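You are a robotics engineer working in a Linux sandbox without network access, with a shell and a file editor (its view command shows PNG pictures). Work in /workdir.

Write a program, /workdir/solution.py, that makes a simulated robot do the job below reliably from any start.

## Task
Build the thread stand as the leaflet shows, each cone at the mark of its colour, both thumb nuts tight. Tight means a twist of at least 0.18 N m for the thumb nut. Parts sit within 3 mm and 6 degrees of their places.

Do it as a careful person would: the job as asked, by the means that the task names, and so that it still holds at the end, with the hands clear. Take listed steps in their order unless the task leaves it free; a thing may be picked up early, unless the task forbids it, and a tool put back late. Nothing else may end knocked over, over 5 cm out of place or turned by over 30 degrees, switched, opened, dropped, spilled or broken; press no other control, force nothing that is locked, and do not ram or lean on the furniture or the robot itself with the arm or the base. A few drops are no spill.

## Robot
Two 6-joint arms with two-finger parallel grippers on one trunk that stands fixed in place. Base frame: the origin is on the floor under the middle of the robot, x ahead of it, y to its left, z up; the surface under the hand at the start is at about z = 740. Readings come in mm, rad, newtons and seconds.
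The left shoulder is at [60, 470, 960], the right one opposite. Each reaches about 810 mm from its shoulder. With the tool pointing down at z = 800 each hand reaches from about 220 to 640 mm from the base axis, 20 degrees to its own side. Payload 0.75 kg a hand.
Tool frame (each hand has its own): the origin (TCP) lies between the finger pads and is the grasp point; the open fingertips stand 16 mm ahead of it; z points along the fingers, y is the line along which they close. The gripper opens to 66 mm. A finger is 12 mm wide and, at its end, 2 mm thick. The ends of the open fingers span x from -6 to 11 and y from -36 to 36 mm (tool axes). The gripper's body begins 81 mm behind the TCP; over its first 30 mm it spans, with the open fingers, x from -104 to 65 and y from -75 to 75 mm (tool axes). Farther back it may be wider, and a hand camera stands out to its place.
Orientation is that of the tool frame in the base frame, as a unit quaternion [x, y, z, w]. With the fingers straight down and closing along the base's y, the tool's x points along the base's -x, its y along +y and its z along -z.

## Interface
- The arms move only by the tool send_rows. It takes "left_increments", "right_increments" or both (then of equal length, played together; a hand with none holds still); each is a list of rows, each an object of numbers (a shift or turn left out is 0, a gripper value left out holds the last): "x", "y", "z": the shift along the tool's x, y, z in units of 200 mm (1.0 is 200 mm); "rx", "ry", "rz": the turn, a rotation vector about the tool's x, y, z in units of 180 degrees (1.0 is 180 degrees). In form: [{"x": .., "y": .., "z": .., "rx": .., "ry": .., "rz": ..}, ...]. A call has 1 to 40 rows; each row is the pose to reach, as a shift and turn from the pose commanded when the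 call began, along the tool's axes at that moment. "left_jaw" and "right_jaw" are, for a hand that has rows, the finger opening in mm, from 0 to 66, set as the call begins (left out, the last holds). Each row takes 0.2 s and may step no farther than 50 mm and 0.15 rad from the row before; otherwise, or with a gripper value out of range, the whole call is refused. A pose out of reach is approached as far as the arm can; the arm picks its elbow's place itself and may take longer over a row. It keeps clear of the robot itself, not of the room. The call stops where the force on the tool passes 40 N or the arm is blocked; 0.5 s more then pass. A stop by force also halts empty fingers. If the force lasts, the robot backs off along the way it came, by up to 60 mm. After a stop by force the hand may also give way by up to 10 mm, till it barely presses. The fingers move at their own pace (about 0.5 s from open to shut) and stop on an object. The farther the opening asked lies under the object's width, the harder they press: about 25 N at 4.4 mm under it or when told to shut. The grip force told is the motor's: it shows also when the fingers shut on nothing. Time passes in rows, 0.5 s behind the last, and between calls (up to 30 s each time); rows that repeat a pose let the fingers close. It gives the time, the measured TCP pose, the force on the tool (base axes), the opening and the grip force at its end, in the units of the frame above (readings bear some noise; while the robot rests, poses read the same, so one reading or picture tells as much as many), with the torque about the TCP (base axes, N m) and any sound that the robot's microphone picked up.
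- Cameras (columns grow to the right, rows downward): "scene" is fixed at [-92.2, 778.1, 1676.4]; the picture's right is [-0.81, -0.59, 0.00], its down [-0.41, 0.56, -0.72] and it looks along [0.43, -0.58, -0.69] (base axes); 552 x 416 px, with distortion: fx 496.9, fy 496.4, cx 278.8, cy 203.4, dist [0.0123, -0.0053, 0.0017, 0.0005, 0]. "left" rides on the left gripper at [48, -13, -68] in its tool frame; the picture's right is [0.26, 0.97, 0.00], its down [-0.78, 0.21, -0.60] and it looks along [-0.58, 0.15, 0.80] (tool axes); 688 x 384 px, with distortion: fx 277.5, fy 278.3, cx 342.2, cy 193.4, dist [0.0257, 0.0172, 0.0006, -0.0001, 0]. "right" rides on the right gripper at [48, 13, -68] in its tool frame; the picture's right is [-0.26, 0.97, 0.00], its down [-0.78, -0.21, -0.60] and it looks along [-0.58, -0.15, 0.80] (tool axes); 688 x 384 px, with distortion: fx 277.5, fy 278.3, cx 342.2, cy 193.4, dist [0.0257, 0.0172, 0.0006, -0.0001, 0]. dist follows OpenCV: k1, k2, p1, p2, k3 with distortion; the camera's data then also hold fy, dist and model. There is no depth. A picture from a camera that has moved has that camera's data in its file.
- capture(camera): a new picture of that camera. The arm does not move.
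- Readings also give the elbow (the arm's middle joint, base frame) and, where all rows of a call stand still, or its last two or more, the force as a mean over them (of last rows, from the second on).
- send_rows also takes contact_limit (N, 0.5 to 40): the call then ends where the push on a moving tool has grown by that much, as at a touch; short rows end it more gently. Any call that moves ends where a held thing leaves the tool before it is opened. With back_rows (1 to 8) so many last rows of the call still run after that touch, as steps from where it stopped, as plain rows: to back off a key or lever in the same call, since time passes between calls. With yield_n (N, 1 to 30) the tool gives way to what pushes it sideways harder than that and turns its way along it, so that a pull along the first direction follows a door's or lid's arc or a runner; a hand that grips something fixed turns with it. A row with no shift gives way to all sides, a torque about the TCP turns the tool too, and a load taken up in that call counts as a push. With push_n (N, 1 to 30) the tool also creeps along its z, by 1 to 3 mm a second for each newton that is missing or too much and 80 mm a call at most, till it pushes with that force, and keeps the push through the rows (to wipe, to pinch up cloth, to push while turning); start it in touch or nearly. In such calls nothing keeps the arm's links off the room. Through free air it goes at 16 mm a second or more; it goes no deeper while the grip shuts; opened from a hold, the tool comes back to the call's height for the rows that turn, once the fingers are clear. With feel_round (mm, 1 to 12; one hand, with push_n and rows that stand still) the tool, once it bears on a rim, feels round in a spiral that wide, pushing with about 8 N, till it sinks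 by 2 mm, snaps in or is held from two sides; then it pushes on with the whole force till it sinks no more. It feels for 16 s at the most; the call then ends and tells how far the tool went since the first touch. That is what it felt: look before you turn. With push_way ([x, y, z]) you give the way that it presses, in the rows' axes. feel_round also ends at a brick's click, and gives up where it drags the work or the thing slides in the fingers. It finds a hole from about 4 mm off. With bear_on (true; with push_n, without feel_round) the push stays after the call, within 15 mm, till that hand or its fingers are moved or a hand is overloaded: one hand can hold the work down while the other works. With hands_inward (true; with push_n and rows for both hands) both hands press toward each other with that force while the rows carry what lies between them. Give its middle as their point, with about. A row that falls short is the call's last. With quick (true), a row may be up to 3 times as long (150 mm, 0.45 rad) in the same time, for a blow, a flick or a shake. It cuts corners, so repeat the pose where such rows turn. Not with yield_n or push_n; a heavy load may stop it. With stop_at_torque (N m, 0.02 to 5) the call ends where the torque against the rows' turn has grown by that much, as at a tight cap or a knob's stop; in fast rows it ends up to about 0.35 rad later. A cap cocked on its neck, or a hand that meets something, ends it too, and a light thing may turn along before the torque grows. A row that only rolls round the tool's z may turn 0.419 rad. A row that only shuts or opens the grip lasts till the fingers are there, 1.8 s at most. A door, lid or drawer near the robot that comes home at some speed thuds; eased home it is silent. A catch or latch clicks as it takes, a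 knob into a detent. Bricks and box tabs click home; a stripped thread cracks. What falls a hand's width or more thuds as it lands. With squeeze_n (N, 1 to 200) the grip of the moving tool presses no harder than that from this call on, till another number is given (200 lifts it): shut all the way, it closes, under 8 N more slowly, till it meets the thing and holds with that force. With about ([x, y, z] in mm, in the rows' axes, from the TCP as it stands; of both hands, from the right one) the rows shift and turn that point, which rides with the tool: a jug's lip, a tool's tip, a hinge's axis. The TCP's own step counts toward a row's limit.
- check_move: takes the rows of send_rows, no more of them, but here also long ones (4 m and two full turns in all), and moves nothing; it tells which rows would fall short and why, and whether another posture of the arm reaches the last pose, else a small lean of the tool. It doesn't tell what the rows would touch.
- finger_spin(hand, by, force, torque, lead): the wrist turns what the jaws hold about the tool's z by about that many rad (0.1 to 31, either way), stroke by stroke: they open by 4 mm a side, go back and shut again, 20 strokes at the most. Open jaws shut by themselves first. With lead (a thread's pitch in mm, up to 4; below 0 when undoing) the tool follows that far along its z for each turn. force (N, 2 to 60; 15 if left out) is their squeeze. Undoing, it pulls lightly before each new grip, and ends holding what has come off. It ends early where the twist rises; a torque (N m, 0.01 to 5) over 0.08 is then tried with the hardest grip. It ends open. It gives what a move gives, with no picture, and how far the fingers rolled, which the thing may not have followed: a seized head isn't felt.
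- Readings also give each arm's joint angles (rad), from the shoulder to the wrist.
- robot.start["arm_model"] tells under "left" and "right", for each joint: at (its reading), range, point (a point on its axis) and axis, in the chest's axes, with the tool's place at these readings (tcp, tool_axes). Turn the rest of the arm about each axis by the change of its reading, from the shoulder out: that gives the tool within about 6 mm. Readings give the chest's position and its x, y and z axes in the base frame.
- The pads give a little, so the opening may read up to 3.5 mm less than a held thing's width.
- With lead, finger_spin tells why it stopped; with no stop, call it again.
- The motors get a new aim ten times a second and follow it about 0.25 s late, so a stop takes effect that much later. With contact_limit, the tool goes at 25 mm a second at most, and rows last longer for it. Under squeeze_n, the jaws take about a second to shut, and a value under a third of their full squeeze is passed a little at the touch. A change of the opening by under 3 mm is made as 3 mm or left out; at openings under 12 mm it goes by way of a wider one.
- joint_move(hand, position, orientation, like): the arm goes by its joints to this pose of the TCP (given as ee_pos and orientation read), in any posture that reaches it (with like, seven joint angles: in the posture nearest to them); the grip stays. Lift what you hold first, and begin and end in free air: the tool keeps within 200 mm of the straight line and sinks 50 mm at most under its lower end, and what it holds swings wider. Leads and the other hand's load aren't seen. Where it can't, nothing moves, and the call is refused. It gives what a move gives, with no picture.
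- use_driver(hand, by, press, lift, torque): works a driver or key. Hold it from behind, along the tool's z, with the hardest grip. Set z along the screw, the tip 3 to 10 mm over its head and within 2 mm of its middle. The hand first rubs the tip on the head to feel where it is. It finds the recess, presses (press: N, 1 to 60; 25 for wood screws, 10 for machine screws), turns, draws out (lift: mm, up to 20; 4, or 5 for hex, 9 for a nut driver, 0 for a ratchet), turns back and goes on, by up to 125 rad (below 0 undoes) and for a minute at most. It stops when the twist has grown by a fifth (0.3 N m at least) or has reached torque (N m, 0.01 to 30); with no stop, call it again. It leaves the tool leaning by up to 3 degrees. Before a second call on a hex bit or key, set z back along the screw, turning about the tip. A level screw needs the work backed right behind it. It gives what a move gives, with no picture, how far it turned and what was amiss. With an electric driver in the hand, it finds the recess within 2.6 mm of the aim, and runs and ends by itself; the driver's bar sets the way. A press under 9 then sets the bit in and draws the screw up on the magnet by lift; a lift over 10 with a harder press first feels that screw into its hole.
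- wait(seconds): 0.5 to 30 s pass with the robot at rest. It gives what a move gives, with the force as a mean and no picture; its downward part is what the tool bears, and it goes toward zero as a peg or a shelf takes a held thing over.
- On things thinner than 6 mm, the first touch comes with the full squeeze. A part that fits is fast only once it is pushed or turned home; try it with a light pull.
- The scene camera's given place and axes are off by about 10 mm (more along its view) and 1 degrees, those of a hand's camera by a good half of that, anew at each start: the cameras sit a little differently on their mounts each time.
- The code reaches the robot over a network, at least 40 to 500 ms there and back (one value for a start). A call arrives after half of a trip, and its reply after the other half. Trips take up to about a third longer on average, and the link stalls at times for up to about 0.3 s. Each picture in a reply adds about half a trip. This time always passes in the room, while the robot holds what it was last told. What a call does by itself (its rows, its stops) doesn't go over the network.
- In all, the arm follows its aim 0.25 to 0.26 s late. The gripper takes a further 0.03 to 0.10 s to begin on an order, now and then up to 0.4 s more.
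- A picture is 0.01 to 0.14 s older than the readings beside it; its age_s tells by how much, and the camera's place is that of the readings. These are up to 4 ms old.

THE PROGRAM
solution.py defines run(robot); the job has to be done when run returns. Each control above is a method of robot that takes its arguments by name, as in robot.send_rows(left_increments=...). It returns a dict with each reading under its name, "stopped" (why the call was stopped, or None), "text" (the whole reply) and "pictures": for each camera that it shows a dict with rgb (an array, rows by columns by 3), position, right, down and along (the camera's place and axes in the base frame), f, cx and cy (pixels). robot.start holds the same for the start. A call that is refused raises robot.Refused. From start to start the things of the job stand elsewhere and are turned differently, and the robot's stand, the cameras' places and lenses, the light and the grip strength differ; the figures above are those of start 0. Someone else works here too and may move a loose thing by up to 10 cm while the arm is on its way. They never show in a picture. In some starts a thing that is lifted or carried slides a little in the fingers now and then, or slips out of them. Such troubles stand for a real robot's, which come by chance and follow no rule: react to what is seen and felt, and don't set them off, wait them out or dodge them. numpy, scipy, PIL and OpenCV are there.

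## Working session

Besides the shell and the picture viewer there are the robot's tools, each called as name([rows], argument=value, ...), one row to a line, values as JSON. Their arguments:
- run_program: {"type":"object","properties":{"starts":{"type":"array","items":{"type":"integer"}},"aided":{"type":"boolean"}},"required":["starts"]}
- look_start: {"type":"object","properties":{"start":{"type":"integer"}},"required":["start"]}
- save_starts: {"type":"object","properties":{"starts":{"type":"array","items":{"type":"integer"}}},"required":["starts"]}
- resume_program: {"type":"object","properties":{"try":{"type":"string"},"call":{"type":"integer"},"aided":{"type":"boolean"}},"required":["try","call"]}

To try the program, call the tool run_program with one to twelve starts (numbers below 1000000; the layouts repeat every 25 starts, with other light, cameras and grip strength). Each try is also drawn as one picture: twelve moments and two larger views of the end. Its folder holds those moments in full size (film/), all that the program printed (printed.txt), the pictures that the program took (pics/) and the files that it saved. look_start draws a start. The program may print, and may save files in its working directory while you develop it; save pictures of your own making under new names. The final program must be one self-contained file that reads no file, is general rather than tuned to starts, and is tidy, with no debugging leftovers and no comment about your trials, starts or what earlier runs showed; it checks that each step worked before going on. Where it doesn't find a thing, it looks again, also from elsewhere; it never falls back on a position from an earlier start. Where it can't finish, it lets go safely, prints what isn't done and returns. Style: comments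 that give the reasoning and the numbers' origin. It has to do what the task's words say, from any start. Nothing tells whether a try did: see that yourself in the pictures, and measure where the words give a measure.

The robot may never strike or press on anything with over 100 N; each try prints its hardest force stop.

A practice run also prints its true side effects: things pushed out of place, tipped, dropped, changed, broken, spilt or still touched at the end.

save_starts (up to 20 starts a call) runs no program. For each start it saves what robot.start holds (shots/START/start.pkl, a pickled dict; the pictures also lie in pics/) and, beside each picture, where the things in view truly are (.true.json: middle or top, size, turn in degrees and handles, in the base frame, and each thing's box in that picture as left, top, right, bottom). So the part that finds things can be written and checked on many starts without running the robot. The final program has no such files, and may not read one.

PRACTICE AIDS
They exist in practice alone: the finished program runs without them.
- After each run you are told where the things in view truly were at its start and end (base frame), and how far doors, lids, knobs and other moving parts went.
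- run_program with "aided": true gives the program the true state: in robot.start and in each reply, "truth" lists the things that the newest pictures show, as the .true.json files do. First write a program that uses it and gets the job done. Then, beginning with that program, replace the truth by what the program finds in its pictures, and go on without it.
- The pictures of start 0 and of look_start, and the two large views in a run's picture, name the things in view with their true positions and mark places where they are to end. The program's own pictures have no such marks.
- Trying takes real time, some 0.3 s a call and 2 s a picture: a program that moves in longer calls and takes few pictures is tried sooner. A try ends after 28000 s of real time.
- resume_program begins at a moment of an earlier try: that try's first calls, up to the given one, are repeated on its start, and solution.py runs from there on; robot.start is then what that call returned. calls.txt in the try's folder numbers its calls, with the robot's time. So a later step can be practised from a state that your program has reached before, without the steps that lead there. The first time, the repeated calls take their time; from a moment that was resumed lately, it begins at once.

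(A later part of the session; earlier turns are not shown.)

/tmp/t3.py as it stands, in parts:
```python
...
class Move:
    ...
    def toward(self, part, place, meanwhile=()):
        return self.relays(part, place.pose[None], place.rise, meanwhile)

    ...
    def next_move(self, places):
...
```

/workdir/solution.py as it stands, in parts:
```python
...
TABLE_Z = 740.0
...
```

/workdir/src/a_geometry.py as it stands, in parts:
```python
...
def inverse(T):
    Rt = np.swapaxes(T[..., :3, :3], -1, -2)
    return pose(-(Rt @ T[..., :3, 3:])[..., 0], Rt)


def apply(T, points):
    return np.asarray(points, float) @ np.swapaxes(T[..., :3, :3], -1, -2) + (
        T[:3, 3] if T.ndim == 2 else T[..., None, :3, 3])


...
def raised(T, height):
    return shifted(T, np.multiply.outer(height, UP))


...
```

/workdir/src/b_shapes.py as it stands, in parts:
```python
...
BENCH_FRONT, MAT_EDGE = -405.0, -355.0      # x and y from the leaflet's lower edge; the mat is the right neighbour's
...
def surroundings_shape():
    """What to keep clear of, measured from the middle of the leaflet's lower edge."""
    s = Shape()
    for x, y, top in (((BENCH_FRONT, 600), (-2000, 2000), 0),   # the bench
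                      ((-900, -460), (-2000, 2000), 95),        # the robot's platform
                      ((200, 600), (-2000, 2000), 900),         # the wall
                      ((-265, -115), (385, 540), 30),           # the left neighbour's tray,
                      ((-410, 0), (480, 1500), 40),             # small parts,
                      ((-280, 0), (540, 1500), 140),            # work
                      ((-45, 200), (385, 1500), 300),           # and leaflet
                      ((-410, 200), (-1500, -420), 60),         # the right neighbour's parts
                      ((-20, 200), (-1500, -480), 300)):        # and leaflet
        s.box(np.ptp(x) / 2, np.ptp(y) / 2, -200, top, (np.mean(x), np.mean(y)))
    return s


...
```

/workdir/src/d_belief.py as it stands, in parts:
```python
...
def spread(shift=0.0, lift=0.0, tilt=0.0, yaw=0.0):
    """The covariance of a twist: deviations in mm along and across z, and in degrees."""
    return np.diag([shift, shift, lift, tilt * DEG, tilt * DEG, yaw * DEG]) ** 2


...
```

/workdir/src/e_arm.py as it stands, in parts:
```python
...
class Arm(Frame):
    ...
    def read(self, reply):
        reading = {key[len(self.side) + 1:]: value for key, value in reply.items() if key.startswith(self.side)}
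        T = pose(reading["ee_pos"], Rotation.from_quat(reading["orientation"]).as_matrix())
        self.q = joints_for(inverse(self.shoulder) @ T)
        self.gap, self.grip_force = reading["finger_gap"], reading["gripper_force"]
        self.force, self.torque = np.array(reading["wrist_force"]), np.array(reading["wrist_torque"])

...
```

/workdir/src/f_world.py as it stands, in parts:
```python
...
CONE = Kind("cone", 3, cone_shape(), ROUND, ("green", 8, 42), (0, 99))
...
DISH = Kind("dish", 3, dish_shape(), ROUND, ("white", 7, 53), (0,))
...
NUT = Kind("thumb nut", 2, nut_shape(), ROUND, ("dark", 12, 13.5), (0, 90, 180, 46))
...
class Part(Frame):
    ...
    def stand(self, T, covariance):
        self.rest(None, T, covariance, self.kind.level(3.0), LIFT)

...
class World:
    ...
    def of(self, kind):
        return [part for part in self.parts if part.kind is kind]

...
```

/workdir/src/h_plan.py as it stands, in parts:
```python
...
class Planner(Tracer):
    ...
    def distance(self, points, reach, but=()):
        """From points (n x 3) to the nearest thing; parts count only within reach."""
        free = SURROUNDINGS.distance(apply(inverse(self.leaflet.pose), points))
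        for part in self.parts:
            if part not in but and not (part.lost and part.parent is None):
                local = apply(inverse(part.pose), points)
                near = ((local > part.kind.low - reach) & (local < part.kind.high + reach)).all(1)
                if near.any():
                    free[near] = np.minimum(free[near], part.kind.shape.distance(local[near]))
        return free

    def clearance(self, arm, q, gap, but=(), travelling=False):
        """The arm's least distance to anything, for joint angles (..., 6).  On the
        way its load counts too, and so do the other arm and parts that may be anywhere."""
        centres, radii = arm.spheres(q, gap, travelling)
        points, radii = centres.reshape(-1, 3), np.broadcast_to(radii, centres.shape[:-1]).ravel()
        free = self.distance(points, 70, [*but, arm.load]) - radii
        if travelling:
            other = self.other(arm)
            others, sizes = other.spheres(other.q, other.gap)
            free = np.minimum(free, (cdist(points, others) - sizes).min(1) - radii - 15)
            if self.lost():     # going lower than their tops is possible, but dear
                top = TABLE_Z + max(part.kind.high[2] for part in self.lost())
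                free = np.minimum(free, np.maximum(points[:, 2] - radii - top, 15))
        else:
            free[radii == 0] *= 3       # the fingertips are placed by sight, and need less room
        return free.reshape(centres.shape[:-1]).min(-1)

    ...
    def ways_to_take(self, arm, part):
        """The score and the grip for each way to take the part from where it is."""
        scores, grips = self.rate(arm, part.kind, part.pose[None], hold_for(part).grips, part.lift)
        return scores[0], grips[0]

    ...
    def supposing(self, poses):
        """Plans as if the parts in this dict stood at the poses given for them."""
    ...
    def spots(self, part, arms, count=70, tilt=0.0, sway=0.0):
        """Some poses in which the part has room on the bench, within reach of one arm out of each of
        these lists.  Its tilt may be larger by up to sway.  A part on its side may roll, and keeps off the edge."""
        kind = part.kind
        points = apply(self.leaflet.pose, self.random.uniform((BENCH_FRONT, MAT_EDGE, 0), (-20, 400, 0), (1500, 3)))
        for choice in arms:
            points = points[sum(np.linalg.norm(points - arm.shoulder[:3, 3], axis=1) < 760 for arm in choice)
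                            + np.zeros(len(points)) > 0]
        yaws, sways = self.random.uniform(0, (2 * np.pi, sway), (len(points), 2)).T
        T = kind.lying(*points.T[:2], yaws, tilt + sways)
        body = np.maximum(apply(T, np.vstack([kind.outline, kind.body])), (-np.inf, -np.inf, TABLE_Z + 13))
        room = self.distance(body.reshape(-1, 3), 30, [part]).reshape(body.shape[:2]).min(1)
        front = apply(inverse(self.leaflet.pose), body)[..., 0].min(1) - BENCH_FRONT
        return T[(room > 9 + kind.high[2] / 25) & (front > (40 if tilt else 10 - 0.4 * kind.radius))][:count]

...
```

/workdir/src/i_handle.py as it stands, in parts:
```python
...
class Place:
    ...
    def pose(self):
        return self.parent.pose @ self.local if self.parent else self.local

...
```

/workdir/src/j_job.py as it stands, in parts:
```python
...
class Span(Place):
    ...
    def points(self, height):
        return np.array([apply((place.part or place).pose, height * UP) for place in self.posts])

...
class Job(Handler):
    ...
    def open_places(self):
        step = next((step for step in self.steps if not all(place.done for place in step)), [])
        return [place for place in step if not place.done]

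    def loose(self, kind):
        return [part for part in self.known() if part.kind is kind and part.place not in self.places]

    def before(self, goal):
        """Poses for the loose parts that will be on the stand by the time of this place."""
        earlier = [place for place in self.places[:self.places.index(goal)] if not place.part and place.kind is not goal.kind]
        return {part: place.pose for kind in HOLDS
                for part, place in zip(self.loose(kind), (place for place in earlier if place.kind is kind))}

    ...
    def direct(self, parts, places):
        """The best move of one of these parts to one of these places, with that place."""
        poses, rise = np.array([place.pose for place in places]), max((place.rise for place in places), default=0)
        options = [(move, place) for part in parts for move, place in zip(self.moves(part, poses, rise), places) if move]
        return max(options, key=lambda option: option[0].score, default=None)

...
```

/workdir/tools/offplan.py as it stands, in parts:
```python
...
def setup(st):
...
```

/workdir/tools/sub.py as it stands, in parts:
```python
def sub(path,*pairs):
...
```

```bash
cd /workdir && cat src/g_trace.py tools/offplan.py tools/devrun.py
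```

```text
# ----------------------------------------------------------------------------
# Finding a part that has fallen, however it lies.
# ----------------------------------------------------------------------------

LIKELY, CERTAIN = 0.25, 0.55        # how well its trace is filled; how many of its edges are found


def filled(tally, points):
    """1 where all shots show something strange, 0 where none can tell, and below 0 once a third show wood."""
    strange, views = tally.at(points)
    return (3 * strange - 2 * views) / np.maximum(views, 2)


class Tracer(World):
    """What is neither wood nor a known part leaves a trace in the shots.  A lost part is first
    laid into the space that all traces share, then fitted to the edges of each shot in turn."""

    def __init__(self, robot):
        super().__init__(robot)
        self.random = np.random.default_rng(0)

    def trace_in(self, shot, kind):
        """Like Shot.likeness.  On bare wood all that is strange counts.  Against the grey mat and
        the white parts only a deep colour does; a white part shows against the mat alone."""
        camera = inverse(self.leaflet.pose) @ shot.camera
        eye, rays = camera[:3, 3], shot.view.rays() @ camera[:3, :3].T
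        ground = eye + rays * (eye[2] - 1) / np.maximum(-rays[:, 2:], 0.01)
        foreign = (ground[:, 0] < BENCH_FRONT + 6) | SURROUNDINGS.hides(eye, ground, 0)
        known = self.known()
        own = (shot.likeness("white", known) if kind.patch[0] == "white" else
               shot.likeness("deep", [part for part in known if part.kind.patch[0] != "white"]))
        return np.maximum(shot.likeness("strange", known) * shot.view.without(foreign | (ground[:, 1] < MAT_EDGE)),
                          own[..., :1] * shot.view.without(foreign))

    def lay_in(self, tally, kind, x, y):
        """The poses near x, y that fill the trace best, with their scores.  Each way
        in which the part may lie is improved on its own, by random nudges."""
        yaws = np.arange(ROUND) * 2 * np.pi / ROUND
        T = np.vstack([kind.lying(x, y, yaws if tilt % 180 else yaws[:ROUND // len(kind.turns)], tilt * DEG)
                       for tilt in kind.lies])
        sizes = np.r_[(kind.high - kind.middle) + 12, 0.5, 0.5, 0.5]
        for generation in range(24):
            shape = (len(T), 30)
            nudges = (sizes * self.random.standard_normal((*shape, 6)) * (self.random.random((*shape, 6)) < 0.4)
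                      * 0.03 ** self.random.random((*shape, 1)))
            nudges[:, 0] = 0
            pivots = self.random.choice(kind.body, shape)
            turns = Rotation.from_rotvec(nudges[..., 3:].reshape(-1, 3)).as_matrix().reshape(*shape, 3, 3)
            trials = T[:, None] @ pose(pivots + nudges[..., :3], turns) @ pose(-pivots)
            heights = kind.lowest(trials) - TABLE_Z     # it most likely touches the bench
            aloft = np.maximum(heights, 0) * (np.arange(shape[1]) % 2 == 0)
            trials = raised(trials, aloft - heights)
            scores = filled(tally, apply(trials, kind.body)).mean(-1) - aloft / 300
            order = np.argsort(-scores.max(1))[:max(12, len(T) - 3 * (generation > 3))]
            T, scores = trials[order, scores[order].argmax(1)], scores[order].max(1)
        distinct = []
        for score, candidate in zip(scores, T):
            if score > max(LIKELY, scores[0] - 0.25) and all(kind.apart(candidate, other) > 12 for _, other in distinct):
                distinct.append((score, candidate))
        return distinct

    def bear_out(self, kind, T):
        """Fits a kind near T to the shots, the nearest first.  Gives the share of its edges
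        that they all find for one pose (0 unless three show it from different sides), and that pose."""
        trial, noise, others = Frame(Belief(), None, T, kind.askew(4)), kind.askew(0.6), self.known()
        rays = {shot: apply(T, kind.middle) - shot.camera[:3, 3] for shot in self.trail}
        shots = sorted(rays, key=lambda shot: np.linalg.norm(rays[shot]))
        for shot in shots:
            seen = inverse(shot.camera) @ trial.local
            fit = shot.measure(kind, seen, trial.belief.covariance + noise, others)
            if fit and fit.support > SEEN:
                trial.belief.update(np.eye(6), fit.information, fit.pull_from(seen), noise)
        fits = {shot: shot.measure(kind, inverse(shot.camera) @ trial.local, noise, others) for shot in shots}
        sides = unit(np.array([rays[shot] for shot in shots if fits[shot] and fits[shot].support > SEEN]).reshape(-1, 3))
        if len(sides) < 3 or cdist(sides, sides).max() < 0.5:
            return 0, T
        supports, amounts = zip(*((fit.support, fit.amount) for fit in fits.values() if fit))
        return np.average(supports, weights=amounts), trial.local

    def trace(self):
        """Searches the last shots for the lost parts.  Gives the points of what needs more looks, the likeliest first."""
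        hints = []
        for part in self.lost() if self.trail else []:
            kind = part.kind
            if not kind.lies:
                continue
            tally = Tally({shot: self.trace_in(shot, kind) for shot in self.trail})
            rating = np.max([cv2.GaussianBlur(filled(tally, bench_plane(level)).clip(0, 1), (0, 0), min(kind.high[:2]) / 2.5 / CELL)
                             for level in (6, 18, 32)], 0)
            cells = itertools.islice(peaks(rating, self.leaflet.pose, LIKELY, 1.5 * kind.high.max()), 3)
            laid = sorted((pair for cell in cells for pair in self.lay_in(tally, kind, BENCH_X[cell], BENCH_Y[cell])),
                          key=lambda pair: -pair[0])
            support, T = max((self.bear_out(kind, T) for _, T in laid[:10 * (len(self.trail) > 2)]),
                             key=lambda pair: pair[0], default=(0, None))
            if support > CERTAIN:
                self.recover(part, T)
            else:
                hints += [(score, apply(T, kind.body)) for score, T in laid]
        return [points for _, points in sorted(hints, key=lambda hint: -hint[0])]

    def recover(self, part, T):
        """Takes a lost part to be near T: level on the bench if it looks so, else askew."""
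        kind, (x, y, _) = part.kind, apply(T, part.kind.middle)
        if kind.round:      # so that one of its turns has the fingers' closing line level
            T = standing(*T[:3, 3], np.arctan2(T[1, 2], T[0, 2])) @ pose(R=turn(1, tilt_of(T)))
        level = kind.lying(x, y, yaw_of(T), 0.0)
        if kind.apart(T, level) < 3.5:
            part.stand(level, kind.level(3))
        else:
            part.rest(None, T, kind.askew(2), kind.askew(3), LIFT)
        if kind is POST and tilt_of(T) < 25 * DEG:      # it may stand in the rack or a socket
            part.lift = RACK_LIFT
        for shot in self.trail:
            self.match(shot, part)
import glob,pickle,sys,time,json
for f in sorted(glob.glob('/workdir/src/[a-z]_*.py')): exec(open(f).read())
exec(open('/workdir/tools/devlib.py').read())
class Fake:
    def __init__(s,start): s.start=start
def setup(st):
    w=Job(Fake(pickle.load(open(f'/workdir/shots/{st}/start.pkl','rb')))); tr=truth_of(st)
    for t in tr:
        if t['name'] in NAMES: next(p for p in w.of(NAMES[t['name']]) if p.lost).stand(true_pose(t),spread())
    a,b=(p.pose[:3,3] for p in w.of(POST)); w.rack.stand(standing(*(a+b)[:2]/2,740,np.arctan2(*(b-a)[1::-1])),spread())
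    w.rests.stand(raised(w.bar.pose,-14),spread()); w.leaflet.stand(standing(650,55+50*round((w.foot.pose[1,3]-55)/50-.01),740),spread())
    for k,c in enumerate(np.random.default_rng(st).permutation(w.of(CONE))): c.colours=[(0,2,np.eye(3)[k]*100+20)]; w.foot.colours.append((k,2,np.eye(3)[k]*100+20))
    for p in w.of(POST): p.lift=RACK_LIFT
    for a in w.arms: a.q=a.joints(tool_at(*PARKED[a.side]))
    return w
def lean_of(T): return round(180-tilt_of(T)/DEG)
ST=[]
def go(w,arm,T):
    t=time.time()
    try: n=len(w.route(arm,arm.joints(T))); r=''; ST.append((time.time()-t,n))
    except Trouble: r='!ROUTE'
    arm.q=arm.joints(T); return r
if __name__=='__main__':
  for st in map(int,sys.argv[1:]):
    w=setup(st); s=f'{st}:'; t=time.time()
    for _ in range(30):
        places=w.open_places()
        if not places: break
        f=w.next_move(places)
        if not f:
            s+=' FAIL'+places[0].kind.name; p=w.loose(places[0].kind)[0]; p.stand(places[0].pose,spread()); places[0].part=p; p.place=places[0]; p.place.done=True; continue
        m,pl=f; arm=m.arm; part=m.part; o=w.other(arm); o.q=o.joints(tool_at(*PARKED[o.side])); arm.gap=HOLDS[part.kind].opening
        tag=f'{part.kind.name.split()[-1][0]}{arm.side[0].upper()}{lean_of(m.grip)}:{m.score:.0f}'
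        tag+=go(w,arm,backed(part.pose@m.grip,APPROACH)); arm.q=arm.joints(raised(part.pose@m.grip,part.lift))
        part.put(arm,inverse(m.grip),spread()); arm.load=part; arm.gap=HOLDS[part.kind].width
        w.face(arm,pl); T=pl.pose; G=T@inverse(part.local); tag+=go(w,arm,raised(G,pl.rise+22)); arm.load=None; part.stand(T,spread()); arm.q=arm.joints(backed(G,APPROACH))
        if pl.parent: pl.part=part; part.place=pl; pl.done=True; s+=' '+tag
        else: s+=f' ({tag}@{T[0,3]:.0f},{T[1,3]:.0f})'
    print(s,'%.0fs'%(time.time()-t),np.mean(ST,0).round(1),np.max(ST,0).round(1),flush=True)


# ============================ development wrapper ============================
exec(open('/workdir/tools/devlib.py').read())
import os, traceback
_LOG=open('log.txt','w',buffering=1)
def say(*a): print(*a,file=_LOG)
class _Rec:
    def __init__(s,r,n=0): s._r=r; s.start=r.start; s.Refused=r.Refused; s.n=n; s.last=r.start; s.t=0; s.f=open('replies.pkl','wb'); s.truth={}; s._save('start',{},r.start)
    def _save(s,name,kw,o):
        pickle.dump((s.n,name,kw,{k:({c:{a:b for a,b in p.items() if a!='rgb'} for c,p in v.items()} if k=='pictures' else v) for k,v in o.items()}),s.f); s.f.flush()
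    def __getattr__(s,name):
        if name.startswith('_'): raise AttributeError(name)
        f=getattr(s._r,name)
        def g(**kw):
            o=f(**kw); s.n+=1; s.t=o.get('time_s',s.t); s._save(name,kw,o)
            if name=='capture': s.truth=o.get('truth')
            else: s.last=o
            extra=[l for l in o['text'].split('\n') if not l.startswith(('time_s','left_','right_','chest','left joints','right joints','taken'))]
            if extra or o['stopped']: say(f'   #{s.n} {name}:',o['stopped'],extra)
            return o
        return g
    def __getstate__(s): return {}
def _wrap(cls,name,before=None,after=None):
    f=getattr(cls,name)
    def g(self,*a,**k):
        c=before(self,*a,**k) if before else None
        r=f(self,*a,**k)
        if after: after(self,r,c,*a,**k)
        return r
    setattr(cls,name,g)
def _tag(): return f'#{_R.n} t{_R.t:.0f}'
def _glide(arm,r,c,goal,step=8,**k):
    pt=arm.load.local[:3,3] if arm.load else np.zeros(3); m=arm.miss(goal,pt); z=apply(goal,pt)[2]
    say(f'   {_tag()} {arm.side[0]} glide z{z-740:.1f} miss {m} rot {untwist(inverse(goal)@arm.pose)[3:]/DEG} F {arm.force} g{arm.gap} lag {((arm.q-arm.aim)*1000).round().astype(int)}',r or '')
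_wrap(Arm,'glide',after=_glide)
def _follow_b(arm,path,free=True,hold=0):
    if len(path)==1 and hold: return arm.q.copy(),path[0]-arm.q
def _follow(arm,r,c,path,free=True,hold=0):
    if c and _INTAP: say(f'      trim asked {(c[1]*1000).round(1)} got {((arm.q-c[0])*1000).round(1)}')
    if _INTIGHT and not free: say(f'      turn n{len(path)} T {arm.torque[2]:.2f} F {arm.force} g{arm.gap}')
_INTAP=[]; _INTIGHT=[]
_wrap(Arm,'follow',before=_follow_b,after=_follow)
def _tap(arm,r,c,goal,point,within): _INTAP.clear(); say(f'   {_tag()} TAP beside {r} ended {arm.miss(goal,point)} F {arm.force}')
_wrap(Arm,'tap',before=lambda *a:_INTAP.append(1),after=_tap)
_wrap(Hunt,'failed',before=lambda s,o: say('   FAILED',np.array(o).ravel()))
_wrap(Handler,'tighten',before=lambda s,n:(_INTIGHT.append(1),say(f'{_tag()} TIGHTEN')),after=lambda *a:_INTIGHT.clear())
_wrap(Handler,'stroke',after=lambda s,r,c,*a: say('   stroke',len(r),'lean',180-tilt_of(r[0])/DEG))
def _seated(s,r,c,place):
    off=inverse(place.pose)@place.part.pose; m=place.kind.high[2]/2*UP; say(f'{_tag()} SEATED {place.name} {r} off {apply(off,m)-m} tilt {tilt_of(off)/DEG:.1f}')
_wrap(Job,'seated',after=_seated)
_wrap(Job,'cone_for',after=lambda s,r,c,place: say('   COLOURS marks',[s.foot.colour(k) for k in range(3)],'cones',[c.colour() for c in s.of(CONE)],'chosen',r.colour()))
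_wrap(World,'lose',before=lambda s,p: say('   LOSE',p.kind.name))
_wrap(Job,'withdraw',before=lambda s,arm: arm is s.left and (_INTAP.clear(),_INTIGHT.clear(),say(f'{_tag()} SETBACK',sys.exc_info()[1])))
_wrap(Arm,'set_jaw',after=lambda arm,r,c,*a,**k: say(f'   {_tag()} {arm.side[0]} jaw {a} -> {arm.gap} f{arm.grip_force} F {arm.force}'))
_wrap(Handler,'travel',before=lambda s,*a,**k:(time.process_time(),_R.t),after=lambda s,r,c,arm,T,*a,**k: say(f'  {_tag()} {arm.side[0]} travel {T[:3,3].round()} miss {arm.miss(T,np.zeros(3))} cpu {time.process_time()-c[0]:.1f} dur {_R.t-c[1]:.1f}'))
_wrap(Handler,'pick',before=lambda s,m,*a,**k: say(f'{_tag()} PICK {m.part.kind.name} at {m.part.pose[:3,3].round()} by {m.arm.side} lean {180-tilt_of(m.grip)/DEG:.0f} score {m.score:.1f}'))
_wrap(Handler,'put',before=lambda s,arm,place,*a,**k: say(f'{_tag()} PUT {place.name} at {place.pose[:3,3].round()}'))
def _shoot(s,shot,c,*a,**k): shot.n=_R.n; shot.rejected={}; _SHOTS.append(shot)
_SHOTS=[]
_wrap(World,'shoot',after=_shoot)
def _measure(shot,fit,c,kind,*a):
    shot.lastfit=fit
_wrap(Shot,'measure',after=_measure)
def _match(s,r,c,shot,part):
    if not r and getattr(shot,'lastfit',None): shot.rejected[part]=shot.lastfit
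_wrap(World,'match',after=_match)
def _flush():
    os.makedirs('ov',exist_ok=True)
    for sh in _SHOTS: cv2.imwrite(f'ov/{sh.n:04d}.jpg',overlay(sh),[cv2.IMWRITE_JPEG_QUALITY,92])
    _SHOTS.clear()
def _look_b(s,arm,*a,**k): return {p:(p.local.copy(),p.pose) for p in s.parts},time.process_time()
def _look(s,shot,c,arm,*a,**k):
    t=''
    for p in s.parts:
        d=untwist(inverse(c[0][p][0])@p.local); f=shot.fits.get(p)
        if p is arm.load or p is s.foot and f or np.abs(d[:3]).max()>.7 or p in shot.missed:
            g=f or shot.rejected.get(p)
            t+=f' {p.kind.name[:5]}'+('*' if p is arm.load else '')+(f'[{100*g.support:.0f}/{g.amount:.0f}]' if g else '')+('MISS' if p in shot.missed else '')+('LOST' if p.lost else '')+(f'{d[:3].round(1)}{(d[3:]/DEG).round(1)}' if np.abs(d[:3]).max()>.15 else '')
    say(f'  {_tag()} {arm.side[0]} look cpu {time.process_time()-c[1]:.1f}:{t}'); _flush()
_wrap(World,'look',before=_look_b,after=_look)
def _survey(s,*a,**k):
    _flush(); say('leaflet',s.leaflet.pose[:3,3],'zeros',[(a.zeros*1000).round() for a in s.arms])
    st=int(os.getcwd().split('start')[-1])%25
    if st<20: report(s,truth_of(st),say)
_wrap(Handler,'survey',after=_survey)
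def _dump(s,path):
    os.makedirs(os.path.dirname(path),exist_ok=True)
    class P(pickle.Pickler):
        def persistent_id(_,o): return ('kind',o.name) if isinstance(o,Kind) else ('robot',) if isinstance(o,_Rec) else ('class',o.__name__) if isinstance(o,type) and globals().get(o.__name__) is o else None
    keep=s.open_view
    if path[0]=='l': s.open_view={}
    P(open(path,'wb')).dump(s); s.open_view=keep
def _checkpoint(s,*a,**k): _dump(s,f'ck/{_R.n:04d}.pkl'); say(f'== checkpoint {_R.n}')
_wrap(World,'look',before=lambda s,arm,*a,**k:_dump(s,f'lk/{_R.n+1:04d}.pkl'))
_wrap(Job,'advance',before=_checkpoint)
def _restore(path,robot):
    kinds={k.name:k for k in globals().values() if isinstance(k,Kind)}
    class U(pickle.Unpickler):
        def persistent_load(_,i): return kinds[i[1]] if i[0]=='kind' else robot if i[0]=='robot' else globals()[i[1]]
    return U(open(path,'rb')).load()
_plain_run=run
def run(robot):
    global _R
    st=os.getcwd().split('start')[-1]; cfg=json.load(open('/workdir/resume.json')).get(st) if os.path.exists('/workdir/resume.json') and 'arm_model' not in robot.start or robot.start.get('time_s',1)>0 else None
    _R=_Rec(robot,cfg[1] if cfg else 0); t0=time.time()
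    try:
        if cfg:
            job=_restore(f'/workdir/runs/{cfg[0]}/ck/{cfg[1]:04d}.pkl',_R)
            if os.path.exists('/workdir/tools/hook.py'): exec(open('/workdir/tools/hook.py').read(),globals()); hook(job)
            else: job.build()
        else: _plain_run(_R)
    except BaseException:
        say(traceback.format_exc()); print(traceback.format_exc()[-300:])
    _flush(); print(f'calls {_R.n} sim {_R.t:.0f} real {time.time()-t0:.0f} cpu {time.process_time():.0f}')
```

```bash
cd /workdir && cat src/e_arm.py src/d_belief.py tools/devlib.py
```

```text
# ----------------------------------------------------------------------------
# One arm: where its tool truly is, and how to get it to a pose.
# ----------------------------------------------------------------------------

class Trouble(Exception):
    """A step did not work; the job may try it again."""


# The true tool follows the readings to 0.3 mm once the shoulder's place, the
# joints' zeros and the camera's mount are known.  Their spreads follow the task's
# figures: some millimetres and 2 to 6 degrees, and a good half of 10 mm and 1 degree.
SHOULDER_SPREAD = spread(6, 3, 0.4)
ZERO_SPREAD = np.diag([0.015, 0.010, 0.012, 0.035, 0.035, 0.030]) ** 2
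MOUNT_SPREAD = spread(3.5, 6.5, 0.6, 0.8)
READING_NOISE = spread(0.2, 0.2, 0.06, 0.06)

# A joint rests off its command by its sag, give or take its friction (rad).  Both grow with
# the lever at which the arm's weight acts on it (mm); the figures are fitted to free moves.
SAG = np.array([0, 6.8, 3.5, 15, 15, 0]) * 1e-5
FRICTION = np.array([3, 10, 6, 4, 4, 4]) * 1e-3
LOAD_FRICTION = np.array([0, 2.8, 0, 0, 0, 0]) * 1e-5

FULL_GAP = 66.0
TAP = 9.0       # the arm gives by about 2 N a mm, so a tap that meets a rim presses with under 20 N


class Arm(Frame):
    """The tool's frame.  Its six errors in the filter are the joints' zeros."""

    def __init__(self, robot, side, belief):
        self.robot, self.side = robot, side
        self.shoulder = pose(np.add(robot.start["chest position"], robot.start["arm_model"][side]["point"][1]))
        super().__init__(belief, Frame(belief, None, self.shoulder, SHOULDER_SPREAD), None, ZERO_SPREAD)
        self.zeros = np.zeros(6)
        self.read(robot.start)
        picture = robot.start["pictures"][side]
        axes = Rotation.from_matrix(np.array([picture[axis] for axis in ("right", "down", "along")]).T)
        mount = inverse(self.shoulder @ forward(self.q)) @ pose(picture["position"], axes.as_matrix())
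        self.camera = Frame(belief, self, mount, MOUNT_SPREAD)
        self.aim, self.aim_known = self.q, False    # the commanded joint angles
        self.extra_lag = np.zeros((2, 6))           # what this arm's own moves add to those figures
        self.pressed = False                        # whether the last move may have ended against something
        self.load, self.held_gap = None, 0.0        # the part in the fingers, and their gap on it
        self.opening, self.way_out = FULL_GAP, None     # after a setback: how far to open, where to take the TCP

    def correct(self, step):
        self.zeros = self.zeros + step

    def locate(self, q=None):
        q = (self.q if q is None else q) + self.zeros
        shoulder, J = self.parent.locate()
        J = adjoint(inverse(forward(q))) @ J
        J[:, self.block] += jacobian(q)
        return shoulder @ forward(q), J

    @property
    def pose(self):
        return self.tool(self.q)

    def tool(self, q):
        """The true tool poses at these joint readings."""
        return self.parent.pose @ forward(q + self.zeros)

    def joints(self, T):
        """The joint readings at which the tool truly is at these poses."""
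        return joints_for(inverse(self.parent.pose) @ T) - self.zeros

    def spheres(self, q, gap, loaded=False):
        """Centres (..., n, 3) and radii of the spheres that fill the arm, and its load too."""
        elbow, wrist, tool = link_poses(q + self.zeros)
        hand = hand_spheres(gap)
        if loaded and self.load:
            hand = np.vstack([hand, np.insert(apply(self.load.local, self.load.kind.outline), 3, 2.0, 1)])
        links = np.moveaxis(polyline([elbow / 2, elbow, (elbow + wrist) / 2, wrist], 4), 0, -2)
        centres = np.concatenate([apply(tool, hand[:, :3]), links], -2)
        return apply(self.parent.pose, centres), np.r_[hand[:, 3], polyline([[45], [55], [35], [35]], 4)[:, 0]]

    def read(self, reply):
        reading = {key[len(self.side) + 1:]: value for key, value in reply.items() if key.startswith(self.side)}
        T = pose(reading["ee_pos"], Rotation.from_quat(reading["orientation"]).as_matrix())
        self.q = joints_for(inverse(self.shoulder) @ T)
        self.gap, self.grip_force = reading["finger_gap"], reading["gripper_force"]
        self.force, self.torque = np.array(reading["wrist_force"]), np.array(reading["wrist_torque"])

    def lags(self, q):
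        """How far the joints rest off their commands at q: after turning forward, and back."""
        elbow, wrist, tool = link_poses(q + 1e-4 * np.eye(7, 6, -1))
        height = 0.35 * elbow[:, 2] + 0.45 * wrist[:, 2] + 0.2 * tool[:, 2, 3]      # of the centre of mass
        lever = (height[0] - height[1:]) / 1e-4
        return np.sort(SAG * lever + np.outer((-1, 1), FRICTION + LOAD_FRICTION * np.abs(lever)) + self.extra_lag, 0)

    def find_aim(self):
        """Rows count from the commanded pose, which a reading does not tell.  At the
        start and after a stop, a joint move to about the present pose fixes it."""
        if not self.aim_known:
            self.aim = np.clip(self.q - self.lags(self.q).mean(0), JOINT_LOW, JOINT_HIGH)
            T = self.shoulder @ forward(self.aim)
            self.read(self.robot.joint_move(hand=self.side, position=T[:3, 3].tolist(),
                                            orientation=Rotation.from_matrix(T[:3, :3]).as_quat().tolist()))
            self.aim_known = True

    def send(self, aims, **options):
        """Commands these joint angles row by row."""
        rows = []
        for before, after in zip([self.aim, *aims], aims):     # a row may take 50 mm and 0.15 rad
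            step = untwist(inverse(forward(before)) @ forward(after))
            count = int(max(np.linalg.norm(step[:3]) / 46, np.linalg.norm(step[3:]) / 0.14)) + 1
            rows += list(np.linspace(before, after, count + 1)[1:])
        while rows:
            back = inverse(forward(self.aim))
            steps = np.array([untwist(back @ forward(q)) for q in rows[:40]])
            count = max(1, np.logical_and.accumulate(np.linalg.norm(steps[:, 3:], axis=1) < 2.8).sum())
            steps = steps[:count] / np.repeat([200, np.pi], 3)
            options[self.side + "_increments"] = [dict(zip(("x", "y", "z", "rx", "ry", "rz"), step))
                                                  for step in steps.tolist()]
            reply = self.robot.send_rows(**options)
            self.read(reply)
            self.aim, rows = rows[count - 1], rows[count:]
            if reply["stopped"]:
                self.aim_known = False
                raise Trouble(f"the {self.side} arm was stopped: {reply['stopped']}")

    def dropped(self):
        """Shut fingers close further when their load is gone."""
        return self.load is not None and self.gap < self.held_gap - 4

    def follow(self, path, free=True, hold=0):
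        """Moves the joints along a path, one row a point.  Each joint's command leads
        it by its friction.  A move that may touch something teaches nothing of that."""
        self.find_aim()
        last, run, aims = self.q, np.zeros(6), []
        low, high = self.lags(last)
        lag = np.clip(last - self.aim, low, high)
        strain, beyond = lag - (low + high) / 2, (last - self.aim - lag) * (not self.pressed)
        for q in path:
            low, high = self.lags(q)
            strain = np.clip(strain - 12 * (q - last), (low - high) / 2, (high - low) / 2)     # it turns round at once
            beyond = beyond * np.exp(-np.abs(q - last) / 0.03)
            run = np.clip(run + q - last, -0.025, 0.025)
            aims.append(np.clip(q - (low + high) / 2 - strain - beyond, JOINT_LOW - 0.05, JOINT_HIGH))
            last = q
        self.loosen(np.eye(6) * 3e-7 * np.abs(last - self.q).max())     # what the calibration leaves out
        self.pressed = not free
        self.send(aims + aims[-1:] * hold)
        if self.dropped():
            raise Trouble(f"the {self.load.kind.name} slipped out of the fingers")
        if free:
            surprise = np.clip(self.q - self.aim - self.lags(self.q), -0.012, 0.012)
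            self.extra_lag += 0.3 * surprise * np.array([run > 0.02, run < -0.02])

    def line(self, goal, step):
        """Joint angles along the straight way to a pose, step mm apart at most."""
        start = self.pose
        way = untwist(inverse(start) @ goal)
        count = int(max(np.linalg.norm(way[:3]), 200 * np.linalg.norm(way[3:])) / step) + 1
        path = self.joints(np.array([start @ twist(way * k / count) for k in range(1, count + 1)]))
        if not in_range(path, -0.03).all() or np.abs(np.diff([self.q, *path], axis=0)).max() > 1:
            raise Trouble(f"the {self.side} arm cannot go straight to {goal[:3, 3].round()}")
        return path

    def glide(self, goal, step=8.0, **options):
        self.follow(self.line(goal, step), **options)

    def miss(self, goal, point):
        """How far a point of the tool is from its place at the goal, in the room's axes."""
        return apply(self.pose, point) - apply(goal, point)

    def settle(self, goal, point, within):
        """Goes to a pose, and again if friction has kept a point of the tool too far from it."""
        for _ in range(4):
            self.glide(goal, 4, hold=1)
            if np.linalg.norm(self.miss(goal, point)) < within:
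                break

    def tap(self, goal, point, within):
        """Brings a point of the tool down through its place at the goal, from TAP mm above to TAP mm
        below if nothing stops it.  Gives how far beside that place it passed.  Elbow and wrist move
        in jerks of 1 to 3 mm, so they are trimmed by trial first; then only the shoulder turns."""
        q = self.joints(goal)
        levers = (apply(self.tool(q + 1e-4 * np.eye(6)), [point])[:, 0] - apply(self.tool(q), point)) / 1e-4
        down = np.eye(6)[1] / -levers[1, 2]         # the joints' turn that lowers the point by 1 mm,
        sink = down @ levers                        # and the way that it goes then
        self.glide(self.tool(q - TAP * down), 4, hold=1)
        for tries in itertools.count():
            miss = self.miss(goal, point)
            beside = (miss + miss[2] * sink)[:2]
            if np.linalg.norm(beside) < within * (1 + tries / 8) and miss[2] > 2 or tries == 8:
                break
            joints, step = [0, 1, 2 if tries % 2 else 4], np.zeros(6)
            step[joints] = np.linalg.solve(levers[joints].T, -miss - TAP * sink)
            step[1] *= abs(step[1] / down[1]) > 4   # the height of hovering hardly matters
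            self.follow([self.q + step], hold=1)
        self.follow(self.q + np.outer(np.linspace(0, miss[2] + TAP, 8)[1:], down), free=False)
        return beside

    def set_jaw(self, gap):
        """Opens the fingers, or shuts them (0), and waits for them."""
        self.find_aim()
        self.opening = gap or self.opening
        self.send([self.aim] * 2, **{self.side + "_jaw": float(gap)})
# ----------------------------------------------------------------------------
# What is known of all poses: one extended Kalman filter.
# ----------------------------------------------------------------------------

def spread(shift=0.0, lift=0.0, tilt=0.0, yaw=0.0):
    """The covariance of a twist: deviations in mm along and across z, and in degrees."""
    return np.diag([shift, shift, lift, tilt * DEG, tilt * DEG, yaw * DEG]) ** 2


class Belief:
    """The joint covariance of the errors of all frames.  The arms' calibration is
    part of it, so every picture of a known part also improves that."""

    def __init__(self):
        self.frames = []
        self.covariance = np.zeros((0, 0))

    def enrol(self, frame):
        self.frames.append(frame)
        self.covariance = np.pad(self.covariance, (0, 6))
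        return slice(len(self.covariance) - 6, len(self.covariance))

    def update(self, H, information, pull, noise):
        """Takes in normal equations for the twist H @ errors + noise."""
        reach = self.covariance @ H.T
        gain = reach @ np.linalg.inv(np.eye(6) + information @ (H @ reach + noise))
        step = gain @ pull
        self.covariance -= gain @ information @ reach.T
        self.covariance = (self.covariance + self.covariance.T) / 2
        for frame in self.frames:
            frame.correct(step[frame.block])


class Frame:
    """A pose relative to a parent frame (None: the room), with its error in the filter."""

    def __init__(self, belief, parent, local, covariance):
        self.belief, self.block = belief, belief.enrol(self)
        self.put(parent, local, covariance)

    def put(self, parent, local, covariance):
        """Sets the frame anew and forgets what was known of it."""
        self.parent, self.local, self.prior = parent, local, covariance
        self.belief.covariance[self.block] = self.belief.covariance[:, self.block] = 0
        self.loosen(covariance)

    def loosen(self, covariance):
        self.belief.covariance[self.block, self.block] += covariance

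    def correct(self, step):
        self.local = self.local @ twist(step)

    def rename(self, T):
        """Makes the pose T of this frame the frame itself, keeping what is known of it."""
        carry, covariance = adjoint(inverse(T)), self.belief.covariance
        covariance[self.block] = carry @ covariance[self.block]
        covariance[:, self.block] = covariance[:, self.block] @ carry.T
        self.local = self.local @ T

    def locate(self, parent=None):
        """The pose in the room, and its twist for each error of the filter."""
        if parent is None:
            parent = self.parent.locate() if self.parent else (np.eye(4), np.zeros((6, len(self.belief.covariance))))
        J = adjoint(inverse(self.local)) @ parent[1]
        J[:, self.block] += np.eye(6)
        return parent[0] @ self.local, J

    @property
    def pose(self):
        return self.parent.pose @ self.local if self.parent else self.local

    def rides_on(self, other):
        return self is other or self.parent is not None and self.parent.rides_on(other)
import sys,json,pickle,time
sys.path.insert(0,'/workdir/tools')
from mont import mont
np.set_printoptions(precision=2, suppress=True, linewidth=170)
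NAMES={'thread stand foot':FOOT,'square post':POST,'cone dish':DISH,'cone holder':HOLDER,'thumb nut':NUT,'binding thread cone':CONE,'thread guide bar':BAR}
def truth_of(st):
    tr={}
    for c in ['scene','left','right']:
        for x in json.load(open(f'/workdir/shots/{st}/pics/000_{c}.true.json'))['things']: tr[tuple(x['centre'])]=x
    return list(tr.values())
def true_pose(t): return standing(*t['centre'][:2],t['foot_top_z'][0],0. if NAMES[t['name']].round else (t['yaw']+90)*DEG)
def report(w,truth,out=print):
    s=''
    for p in w.parts:
        c=[true_pose(t) for t in truth if NAMES.get(t['name']) is p.kind]
        if p.lost: s+=f' {p.kind.name}:LOST'
        elif c:
            d=min((p.pose[:3,3]-T[:3,3] for T in c),key=np.linalg.norm); s+=f' {p.kind.name[:4]}:{d[0]:.1f},{d[1]:.1f}'
    out(s)
def overlay(shot):
    im=np.clip(shot.view.rgb,0,255).astype(np.uint8)[:,:,::-1].copy()
    for part,f in list(shot.fits.items())+list(getattr(shot,'rejected',{}).items()):
        ok=shot.fits.get(part) is f
        for p,w in zip(f.samples.uv,f.found): cv2.circle(im,tuple((p*16).astype(int)),11,((255,0,0) if ok else (0,160,0)) if w>.4 else (0,0,255),-1,cv2.LINE_AA,4)
        c=np.clip(np.median(f.samples.uv,0),(0,10),(640,380)).astype(int)
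        for col,th in(((0,0,0),3),((0,255,255) if ok else (80,80,255),1)): cv2.putText(im,'%d/%d'%(100*f.support,f.amount),tuple(c+8),0,0.38,col,th,cv2.LINE_AA)
    return im
def zoom(shot,part,size=440,fit=None,plain=False):
    f=fit or shot.fits[part]; uv=f.samples.uv; c=(uv.min(0)+uv.max(0))/2; h=max(np.ptp(uv,axis=0).max()/2+12,20); k=size/2/h
    M=np.array([[k,0,size/2-k*c[0]],[0,k,size/2-k*c[1]]]); im=cv2.warpAffine(np.clip(shot.view.rgb*shot.view.gain,0,255).astype(np.uint8)[:,:,::-1],M,(size,size),flags=cv2.INTER_CUBIC)
    if not plain:
        for p,w in zip(uv@M[:,:2].T+M[:,2],f.found): cv2.circle(im,tuple((p*16).astype(int)),20,(255,0,0) if w>.4 else (255,0,255),-1,cv2.LINE_AA,4)
    return im
```

```bash
cd /workdir && grep -n "def spots" -A22 old/c8/*plan*.py | cut -c1-200; ls old/c8
```

```text
132:    def spots(self, part, arms, count=70):
133-        """Some of the free places on the bench, within reach of one arm out of each of these lists."""
134-        x, y = np.meshgrid(np.arange(BENCH_FRONT + 10 + 0.6 * part.kind.radius, -20, 10), np.arange(-370, 400, 10.0))
135-        points = apply(self.leaflet.pose, np.c_[x.ravel(), y.ravel(), np.zeros(x.size)])
136-        for choice in arms:
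137-            points = points[np.any([np.linalg.norm(points - arm.shoulder[:3, 3], axis=1) < 760 for arm in choice]
138-                                   + [np.zeros(len(points), bool)], 0)]
139-        rim = part.kind.radius * turn(2, np.arange(16) * np.pi / 8)[:, :, 0]
140-        body = np.vstack([rim, rim / 2, (0, 0, 0)]) + 13 * UP
141-        room = self.distance((points[:, None] + body).reshape(-1, 3), 30, [part]).reshape(-1, len(body)).min(1)
142-        return pose(self.random.permutation(points[room > 9])[:count])
143-
144-    def relays(self, part, place, meanwhile=()):
145-        """Moves to free spots from which the part can go on to its place, by another
146-        grip or the other hand, once other parts stand as the dict meanwhile has them."""
147-        takers = [arm for arm in self.arms if self.ways_to_hold(arm, part, part.pose, part.lift)[0].max() > -np.inf]
148-        with self.supposing(dict(meanwhile)):
149-            ways = {arm: self.ways_to_hold(arm, part, place.pose, place.rise, [part])[0] for arm in self.arms}
150-        givers = [arm for arm in ways if ways[arm].max() > -np.inf]
151-        spots = self.spots(part, [takers, givers])
152-        if not len(spots):
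153-            return []
154-        with self.supposing(dict(meanwhile)):
a_geometry.py
b_shapes.py
c_vision.py
d_belief.py
e_arm.py
f_world.py
g_plan.py
h_handle.py
i_job.py
```

```bash
cd /workdir && cat > /tmp/dbg.py <<'E'
import sys
sys.argv=['x']+sys.argv[1:]
src=open('/workdir/tools/offplan.py').read().replace("if __name__=='__main__':","if 0:")
exec(src)
for st in map(int,sys.argv[1:]):
    w=setup(st)
    while True:
        places=w.open_places()
        if not places: break
        f=w.next_move(places)
        if not f: break
        m,pl=f; m.part.stand(pl.pose,spread())
        if pl.parent: pl.part=m.part; m.part.place=pl; pl.done=True
    if not places: print(st,'ok'); continue
    kind=places[0].kind; parts=w.loose(kind)
    print(st,kind.name,[p.pose[:2,3].round() for p in parts],[p.name for p in places],'cones',[c.pose[:2,3].round() for c in w.of(CONE)])
    for other in w.loose(CONE)+w.loose(NUT):
        with w.supposing({other: raised(other.pose,-500)}):
            d=w.direct(parts,places)
        if d:
            goal = next(place for place in w.places if place.kind is other.kind and not place.part)
            sp=w.spots(other,[w.arms],500)
            r=w.toward(other,goal,w.before(goal))
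            print('  without',other.kind.name,other.pose[:2,3].round(),'score',round(d[0].score,1),'spots',len(sp),'relays',len(r),[w.ways_to_take(a,other)[0].max().round(1) for a in w.arms])
E
OMP_NUM_THREADS=1 python /tmp/dbg.py 0 11 13 & OMP_NUM_THREADS=1 python /tmp/dbg.py 16 17 18 4; wait
```

```text
16 holder [array([714., 331.])] ['the left holder'] cones [array([583., 378.]), array([302., 413.]), array([460., 358.])]
17 holder [array([707., 355.])] ['the left holder'] cones [array([580., 367.]), array([292., 416.]), array([448., 356.])]
  without cone [580. 367.] score 12.4 spots 0 relays 0 [np.float64(10.2), np.float64(-inf)]
18 holder [array([684., 398.])] ['the left holder'] cones [array([584., 451.]), array([335., 458.]), array([460., 435.])]
  without cone [584. 451.] score 6.5 spots 0 relays 0 [np.float64(10.2), np.float64(-inf)]
4 dish [array([ 325., -241.])] ['the left dish'] cones [array([665., 356.]), array([296., 429.]), array([429., 370.])]
0 holder [array([693., 345.])] ['the left holder'] cones [array([591., 359.]), array([308., 452.]), array([457., 363.])]
  without cone [591. 359.] score 12.3 spots 0 relays 0 [np.float64(10.2), np.float64(-inf)]
11 holder [array([672., 301.])] ['the left holder'] cones [array([580., 350.]), array([335., 358.]), array([460., 358.])]
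  without cone [580. 350.] score 10.6 spots 0 relays 0 [np.float64(10.2), np.float64(-inf)]
13 holder [array([712., 416.])] ['the left holder'] cones [array([593., 448.]), array([288., 505.]), array([459., 449.])]
  without cone [593. 448.] score 10.8 spots 0 relays 0 [np.float64(10.3), np.float64(-inf)]
```

```bash
cd /workdir && cat > /tmp/map.py <<'E'
import sys
src=open('/workdir/tools/offplan.py').read().replace("if __name__=='__main__':","if 0:")
exec(src)
def draw(w):
    x,y=np.meshgrid(np.arange(850,150,-2.),np.arange(650,-450,-2.),indexing='ij')
    P=np.c_[x.ravel(),y.ravel(),np.full(x.size,753.)]
    d=w.distance(P,80).reshape(x.shape)
    d2=w.distance(P-(0,0,11),80).reshape(x.shape)
    im=np.full(x.shape+(3,),255,np.uint8); im[d>55]=(200,255,200); im[d>62]=(120,220,120); im[d2<0]=(150,150,150); im[d<0]=(60,60,60)
    L=apply(inverse(w.leaflet.pose),P).reshape(x.shape+(3,))
    im[np.abs(L[...,0]-BENCH_FRONT)<1.1]=(0,0,255); im[np.abs(L[...,1]-MAT_EDGE)<1.1]=(255,0,0)
    for a in w.arms: im[np.abs(np.linalg.norm(P-a.shoulder[:3,3],axis=1).reshape(x.shape)-760)<1]=(255,0,255)
    return im
ims=[]
for st in map(int,sys.argv[1:]):
    w=setup(st)
    for pl,p in zip(w.steps[0],w.of(DISH)): p.stand(pl.pose,spread())
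    im=draw(w); cv2.putText(im,str(st),(5,20),0,.7,(0,0,0),2); ims.append(im)
cv2.imwrite('v/a.png',np.vstack([np.hstack(ims[i:i+2]) for i in range(0,len(ims),2)]))
E
python /tmp/map.py 0 11 16 18
```

```text
(no output)
```

View /workdir/v/a.png

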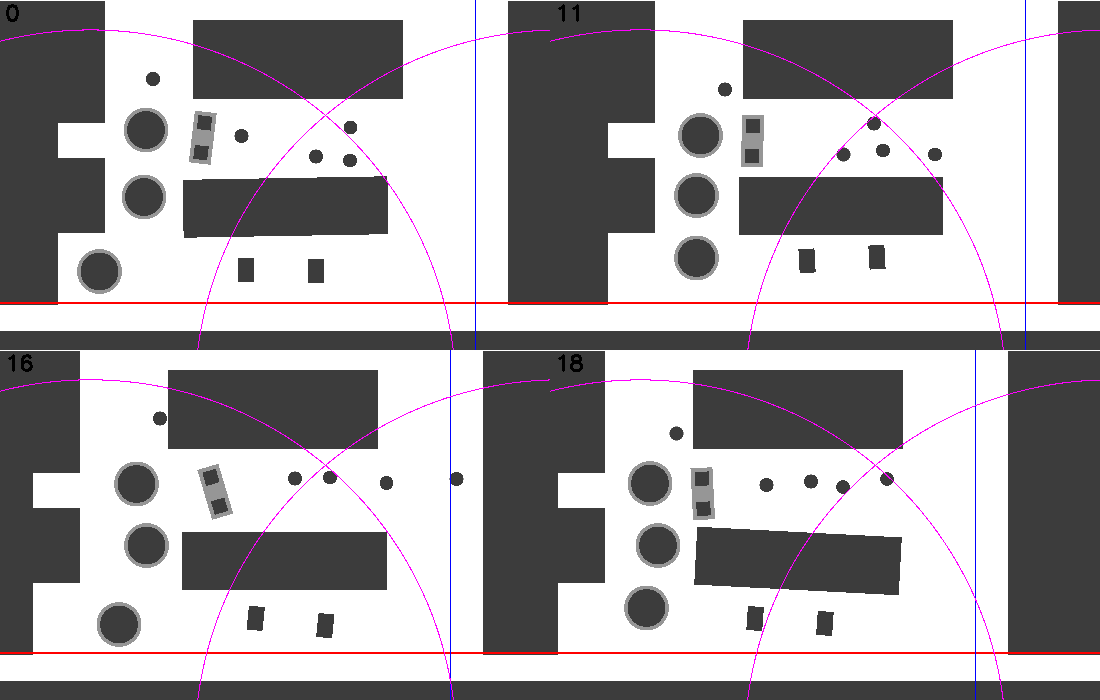

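```bash
cd /workdir && cat > /tmp/e.py <<'E'
exec(open('/workdir/tools/sub.py').read())
sub('src/b_shapes.py',
("""    for x, y, top in (((BENCH_FRONT, 600), (-2000, 2000), 0),   # the bench
                      ((-900, -460), (-2000, 2000), 95),        # the robot's platform
""","""    for x, y, top in (((-900, -460), (-2000, 2000), 95),        # the robot's platform
"""))
sub('src/h_plan.py',
('''"""From points (n x 3) to the nearest thing; parts count only within reach."""''','''"""From points (n x 3) to the nearest thing but the bench; parts count only within reach."""'''),
("free = self.distance(points, 70, [*but, arm.load]) - radii","free = np.minimum(self.distance(points, 70, [*but, arm.load]), points[:, 2] - TABLE_Z) - radii"),
("body = np.maximum(apply(T, np.vstack([kind.outline, kind.body])), (-np.inf, -np.inf, TABLE_Z + 13))","body = apply(T, np.vstack([kind.outline, kind.body]))"),
("room > 9 + kind.high[2] / 25","room > 9 + kind.high[2] / 40"),
("(1500, 3)","(3000, 3)"))
E
python /tmp/e.py; cat tools/sub.py; (OMP_NUM_THREADS=1 python tools/offplan.py 0 11 13 17 8 & OMP_NUM_THREADS=1 python tools/offplan.py 16 18 4 12; wait)
```

```text
def sub(path,*pairs):
    path='/workdir/'+path; s=open(path).read()
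    for a,b in pairs:
        if isinstance(a,tuple):
            assert s.count(a[0])==1,(path,a[0],s.count(a[0])); i=s.index(a[0]); j=s.index(a[1],i) if a[1] else len(s); s=s[:i]+b+s[j:]
        else:
            assert s.count(a)==1,(path,a,s.count(a)); s=s.replace(a,b)
    open(path,'w').write(s)
16: dR30:12 dR30:12 (dR35:3@334,-186) dL40:9 hL25:13 hR25:12 FAILholder (nR20:10@343,-84) pL40:11 pL35:12 cL20:10 cL30:10 cL20:9 bL10:13 nR0:12 (nR45:6@295,-139) nL20:12 18s [ 0.1 23.4] [ 0.3 40. ]
0: dR30:14 dR30:12 (dR30:12@305,-173) dL30:12 hL25:12 hL20:10 (cL30:10@574,385) hL20:7 (nR30:8@358,-60) pL45:10 pL35:12 cL20:9 cL30:10 cL20:9 bL10:13 nL20:10 nR20:7 19s [ 0.1 24. ] [ 0.5 42. ]
18: dR30:14 dL30:12 (dR25:12@426,-115) dL30:12 hL25:14 hL25:12 (cL30:9@585,255) hL40:6 (nL20:11@290,-71) pL35:13 pL35:13 cL20:10 cL20:9 cL30:10 bL10:13 nL0:14 nR35:10 17s [ 0.1 23.5] [ 0.6 42. ]
11: dR30:14 dR30:12 (dR30:11@305,-189) dL35:11 hL25:13 hR45:5 (cL30:9@567,124) hL35:11 (nR10:12@276,-68) (nR30:10@575,-78) pL45:10 pL35:12 cL30:9 cL30:11 cL20:9 bL10:13 nL0:14 nR20:11 22s [ 0.1 23.4] [ 1.6 42. ]
4: dR30:14 dR30:12 FAILdish hL25:13 hL25:12 hL40:10 (nR10:11@331,50) pL45:11 pL35:12 cL30:9 cL20:9 cL30:10 bL30:1 nR0:13 (nR10:12@321,-68) nL10:13 16s [ 0.1 23.8] [ 0.6 42. ]
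13: dR35:13 dL30:12 (dR25:12@418,-117) dL30:12 hL25:14 hL25:12 (cL30:10@586,422) hL25:5 (nR20:11@369,-35) pL35:13 pL35:12 cL30:11 cL20:9 cL20:9 bL10:13 nL0:12 nR35:10 18s [ 0.1 23.2] [ 1.6 42. ]
12: dR35:12 dR30:12 (dR30:11@292,-187) dL35:11 hL25:13 hL25:12 hL20:5 (nR10:11@277,-86) (nL30:9@302,-159) pL50:9 pL35:12 cL30:10 cL20:10 cL20:9 bL10:12 nR0:13 nL30:11 18s [ 0.1 24. ] [ 0.6 42. ]
17: dR30:14 dR30:12 (dR30:11@305,-173) dL30:12 hL25:14 hL25:13 (cL30:10@580,381) hL25:7 (nR20:10@343,89) pL45:8 pL35:12 cL30:9 cL20:10 cL30:10 bL10:13 nL0:13 nR30:10 16s [ 0.1 23.2] [ 1.6 42. ]
8: dR30:14 dR30:12 (dR30:9@289,-202) dL40:10 hL25:13 hR30:12 hL25:12 (nR0:11@341,-77) pL50:9 pL35:12 cL30:10 cL20:10 cL20:9 bL10:13 nR0:14 (nR20:10@346,41) nL0:13 17s [ 0.1 23.3] [ 1.6 42. ]
```

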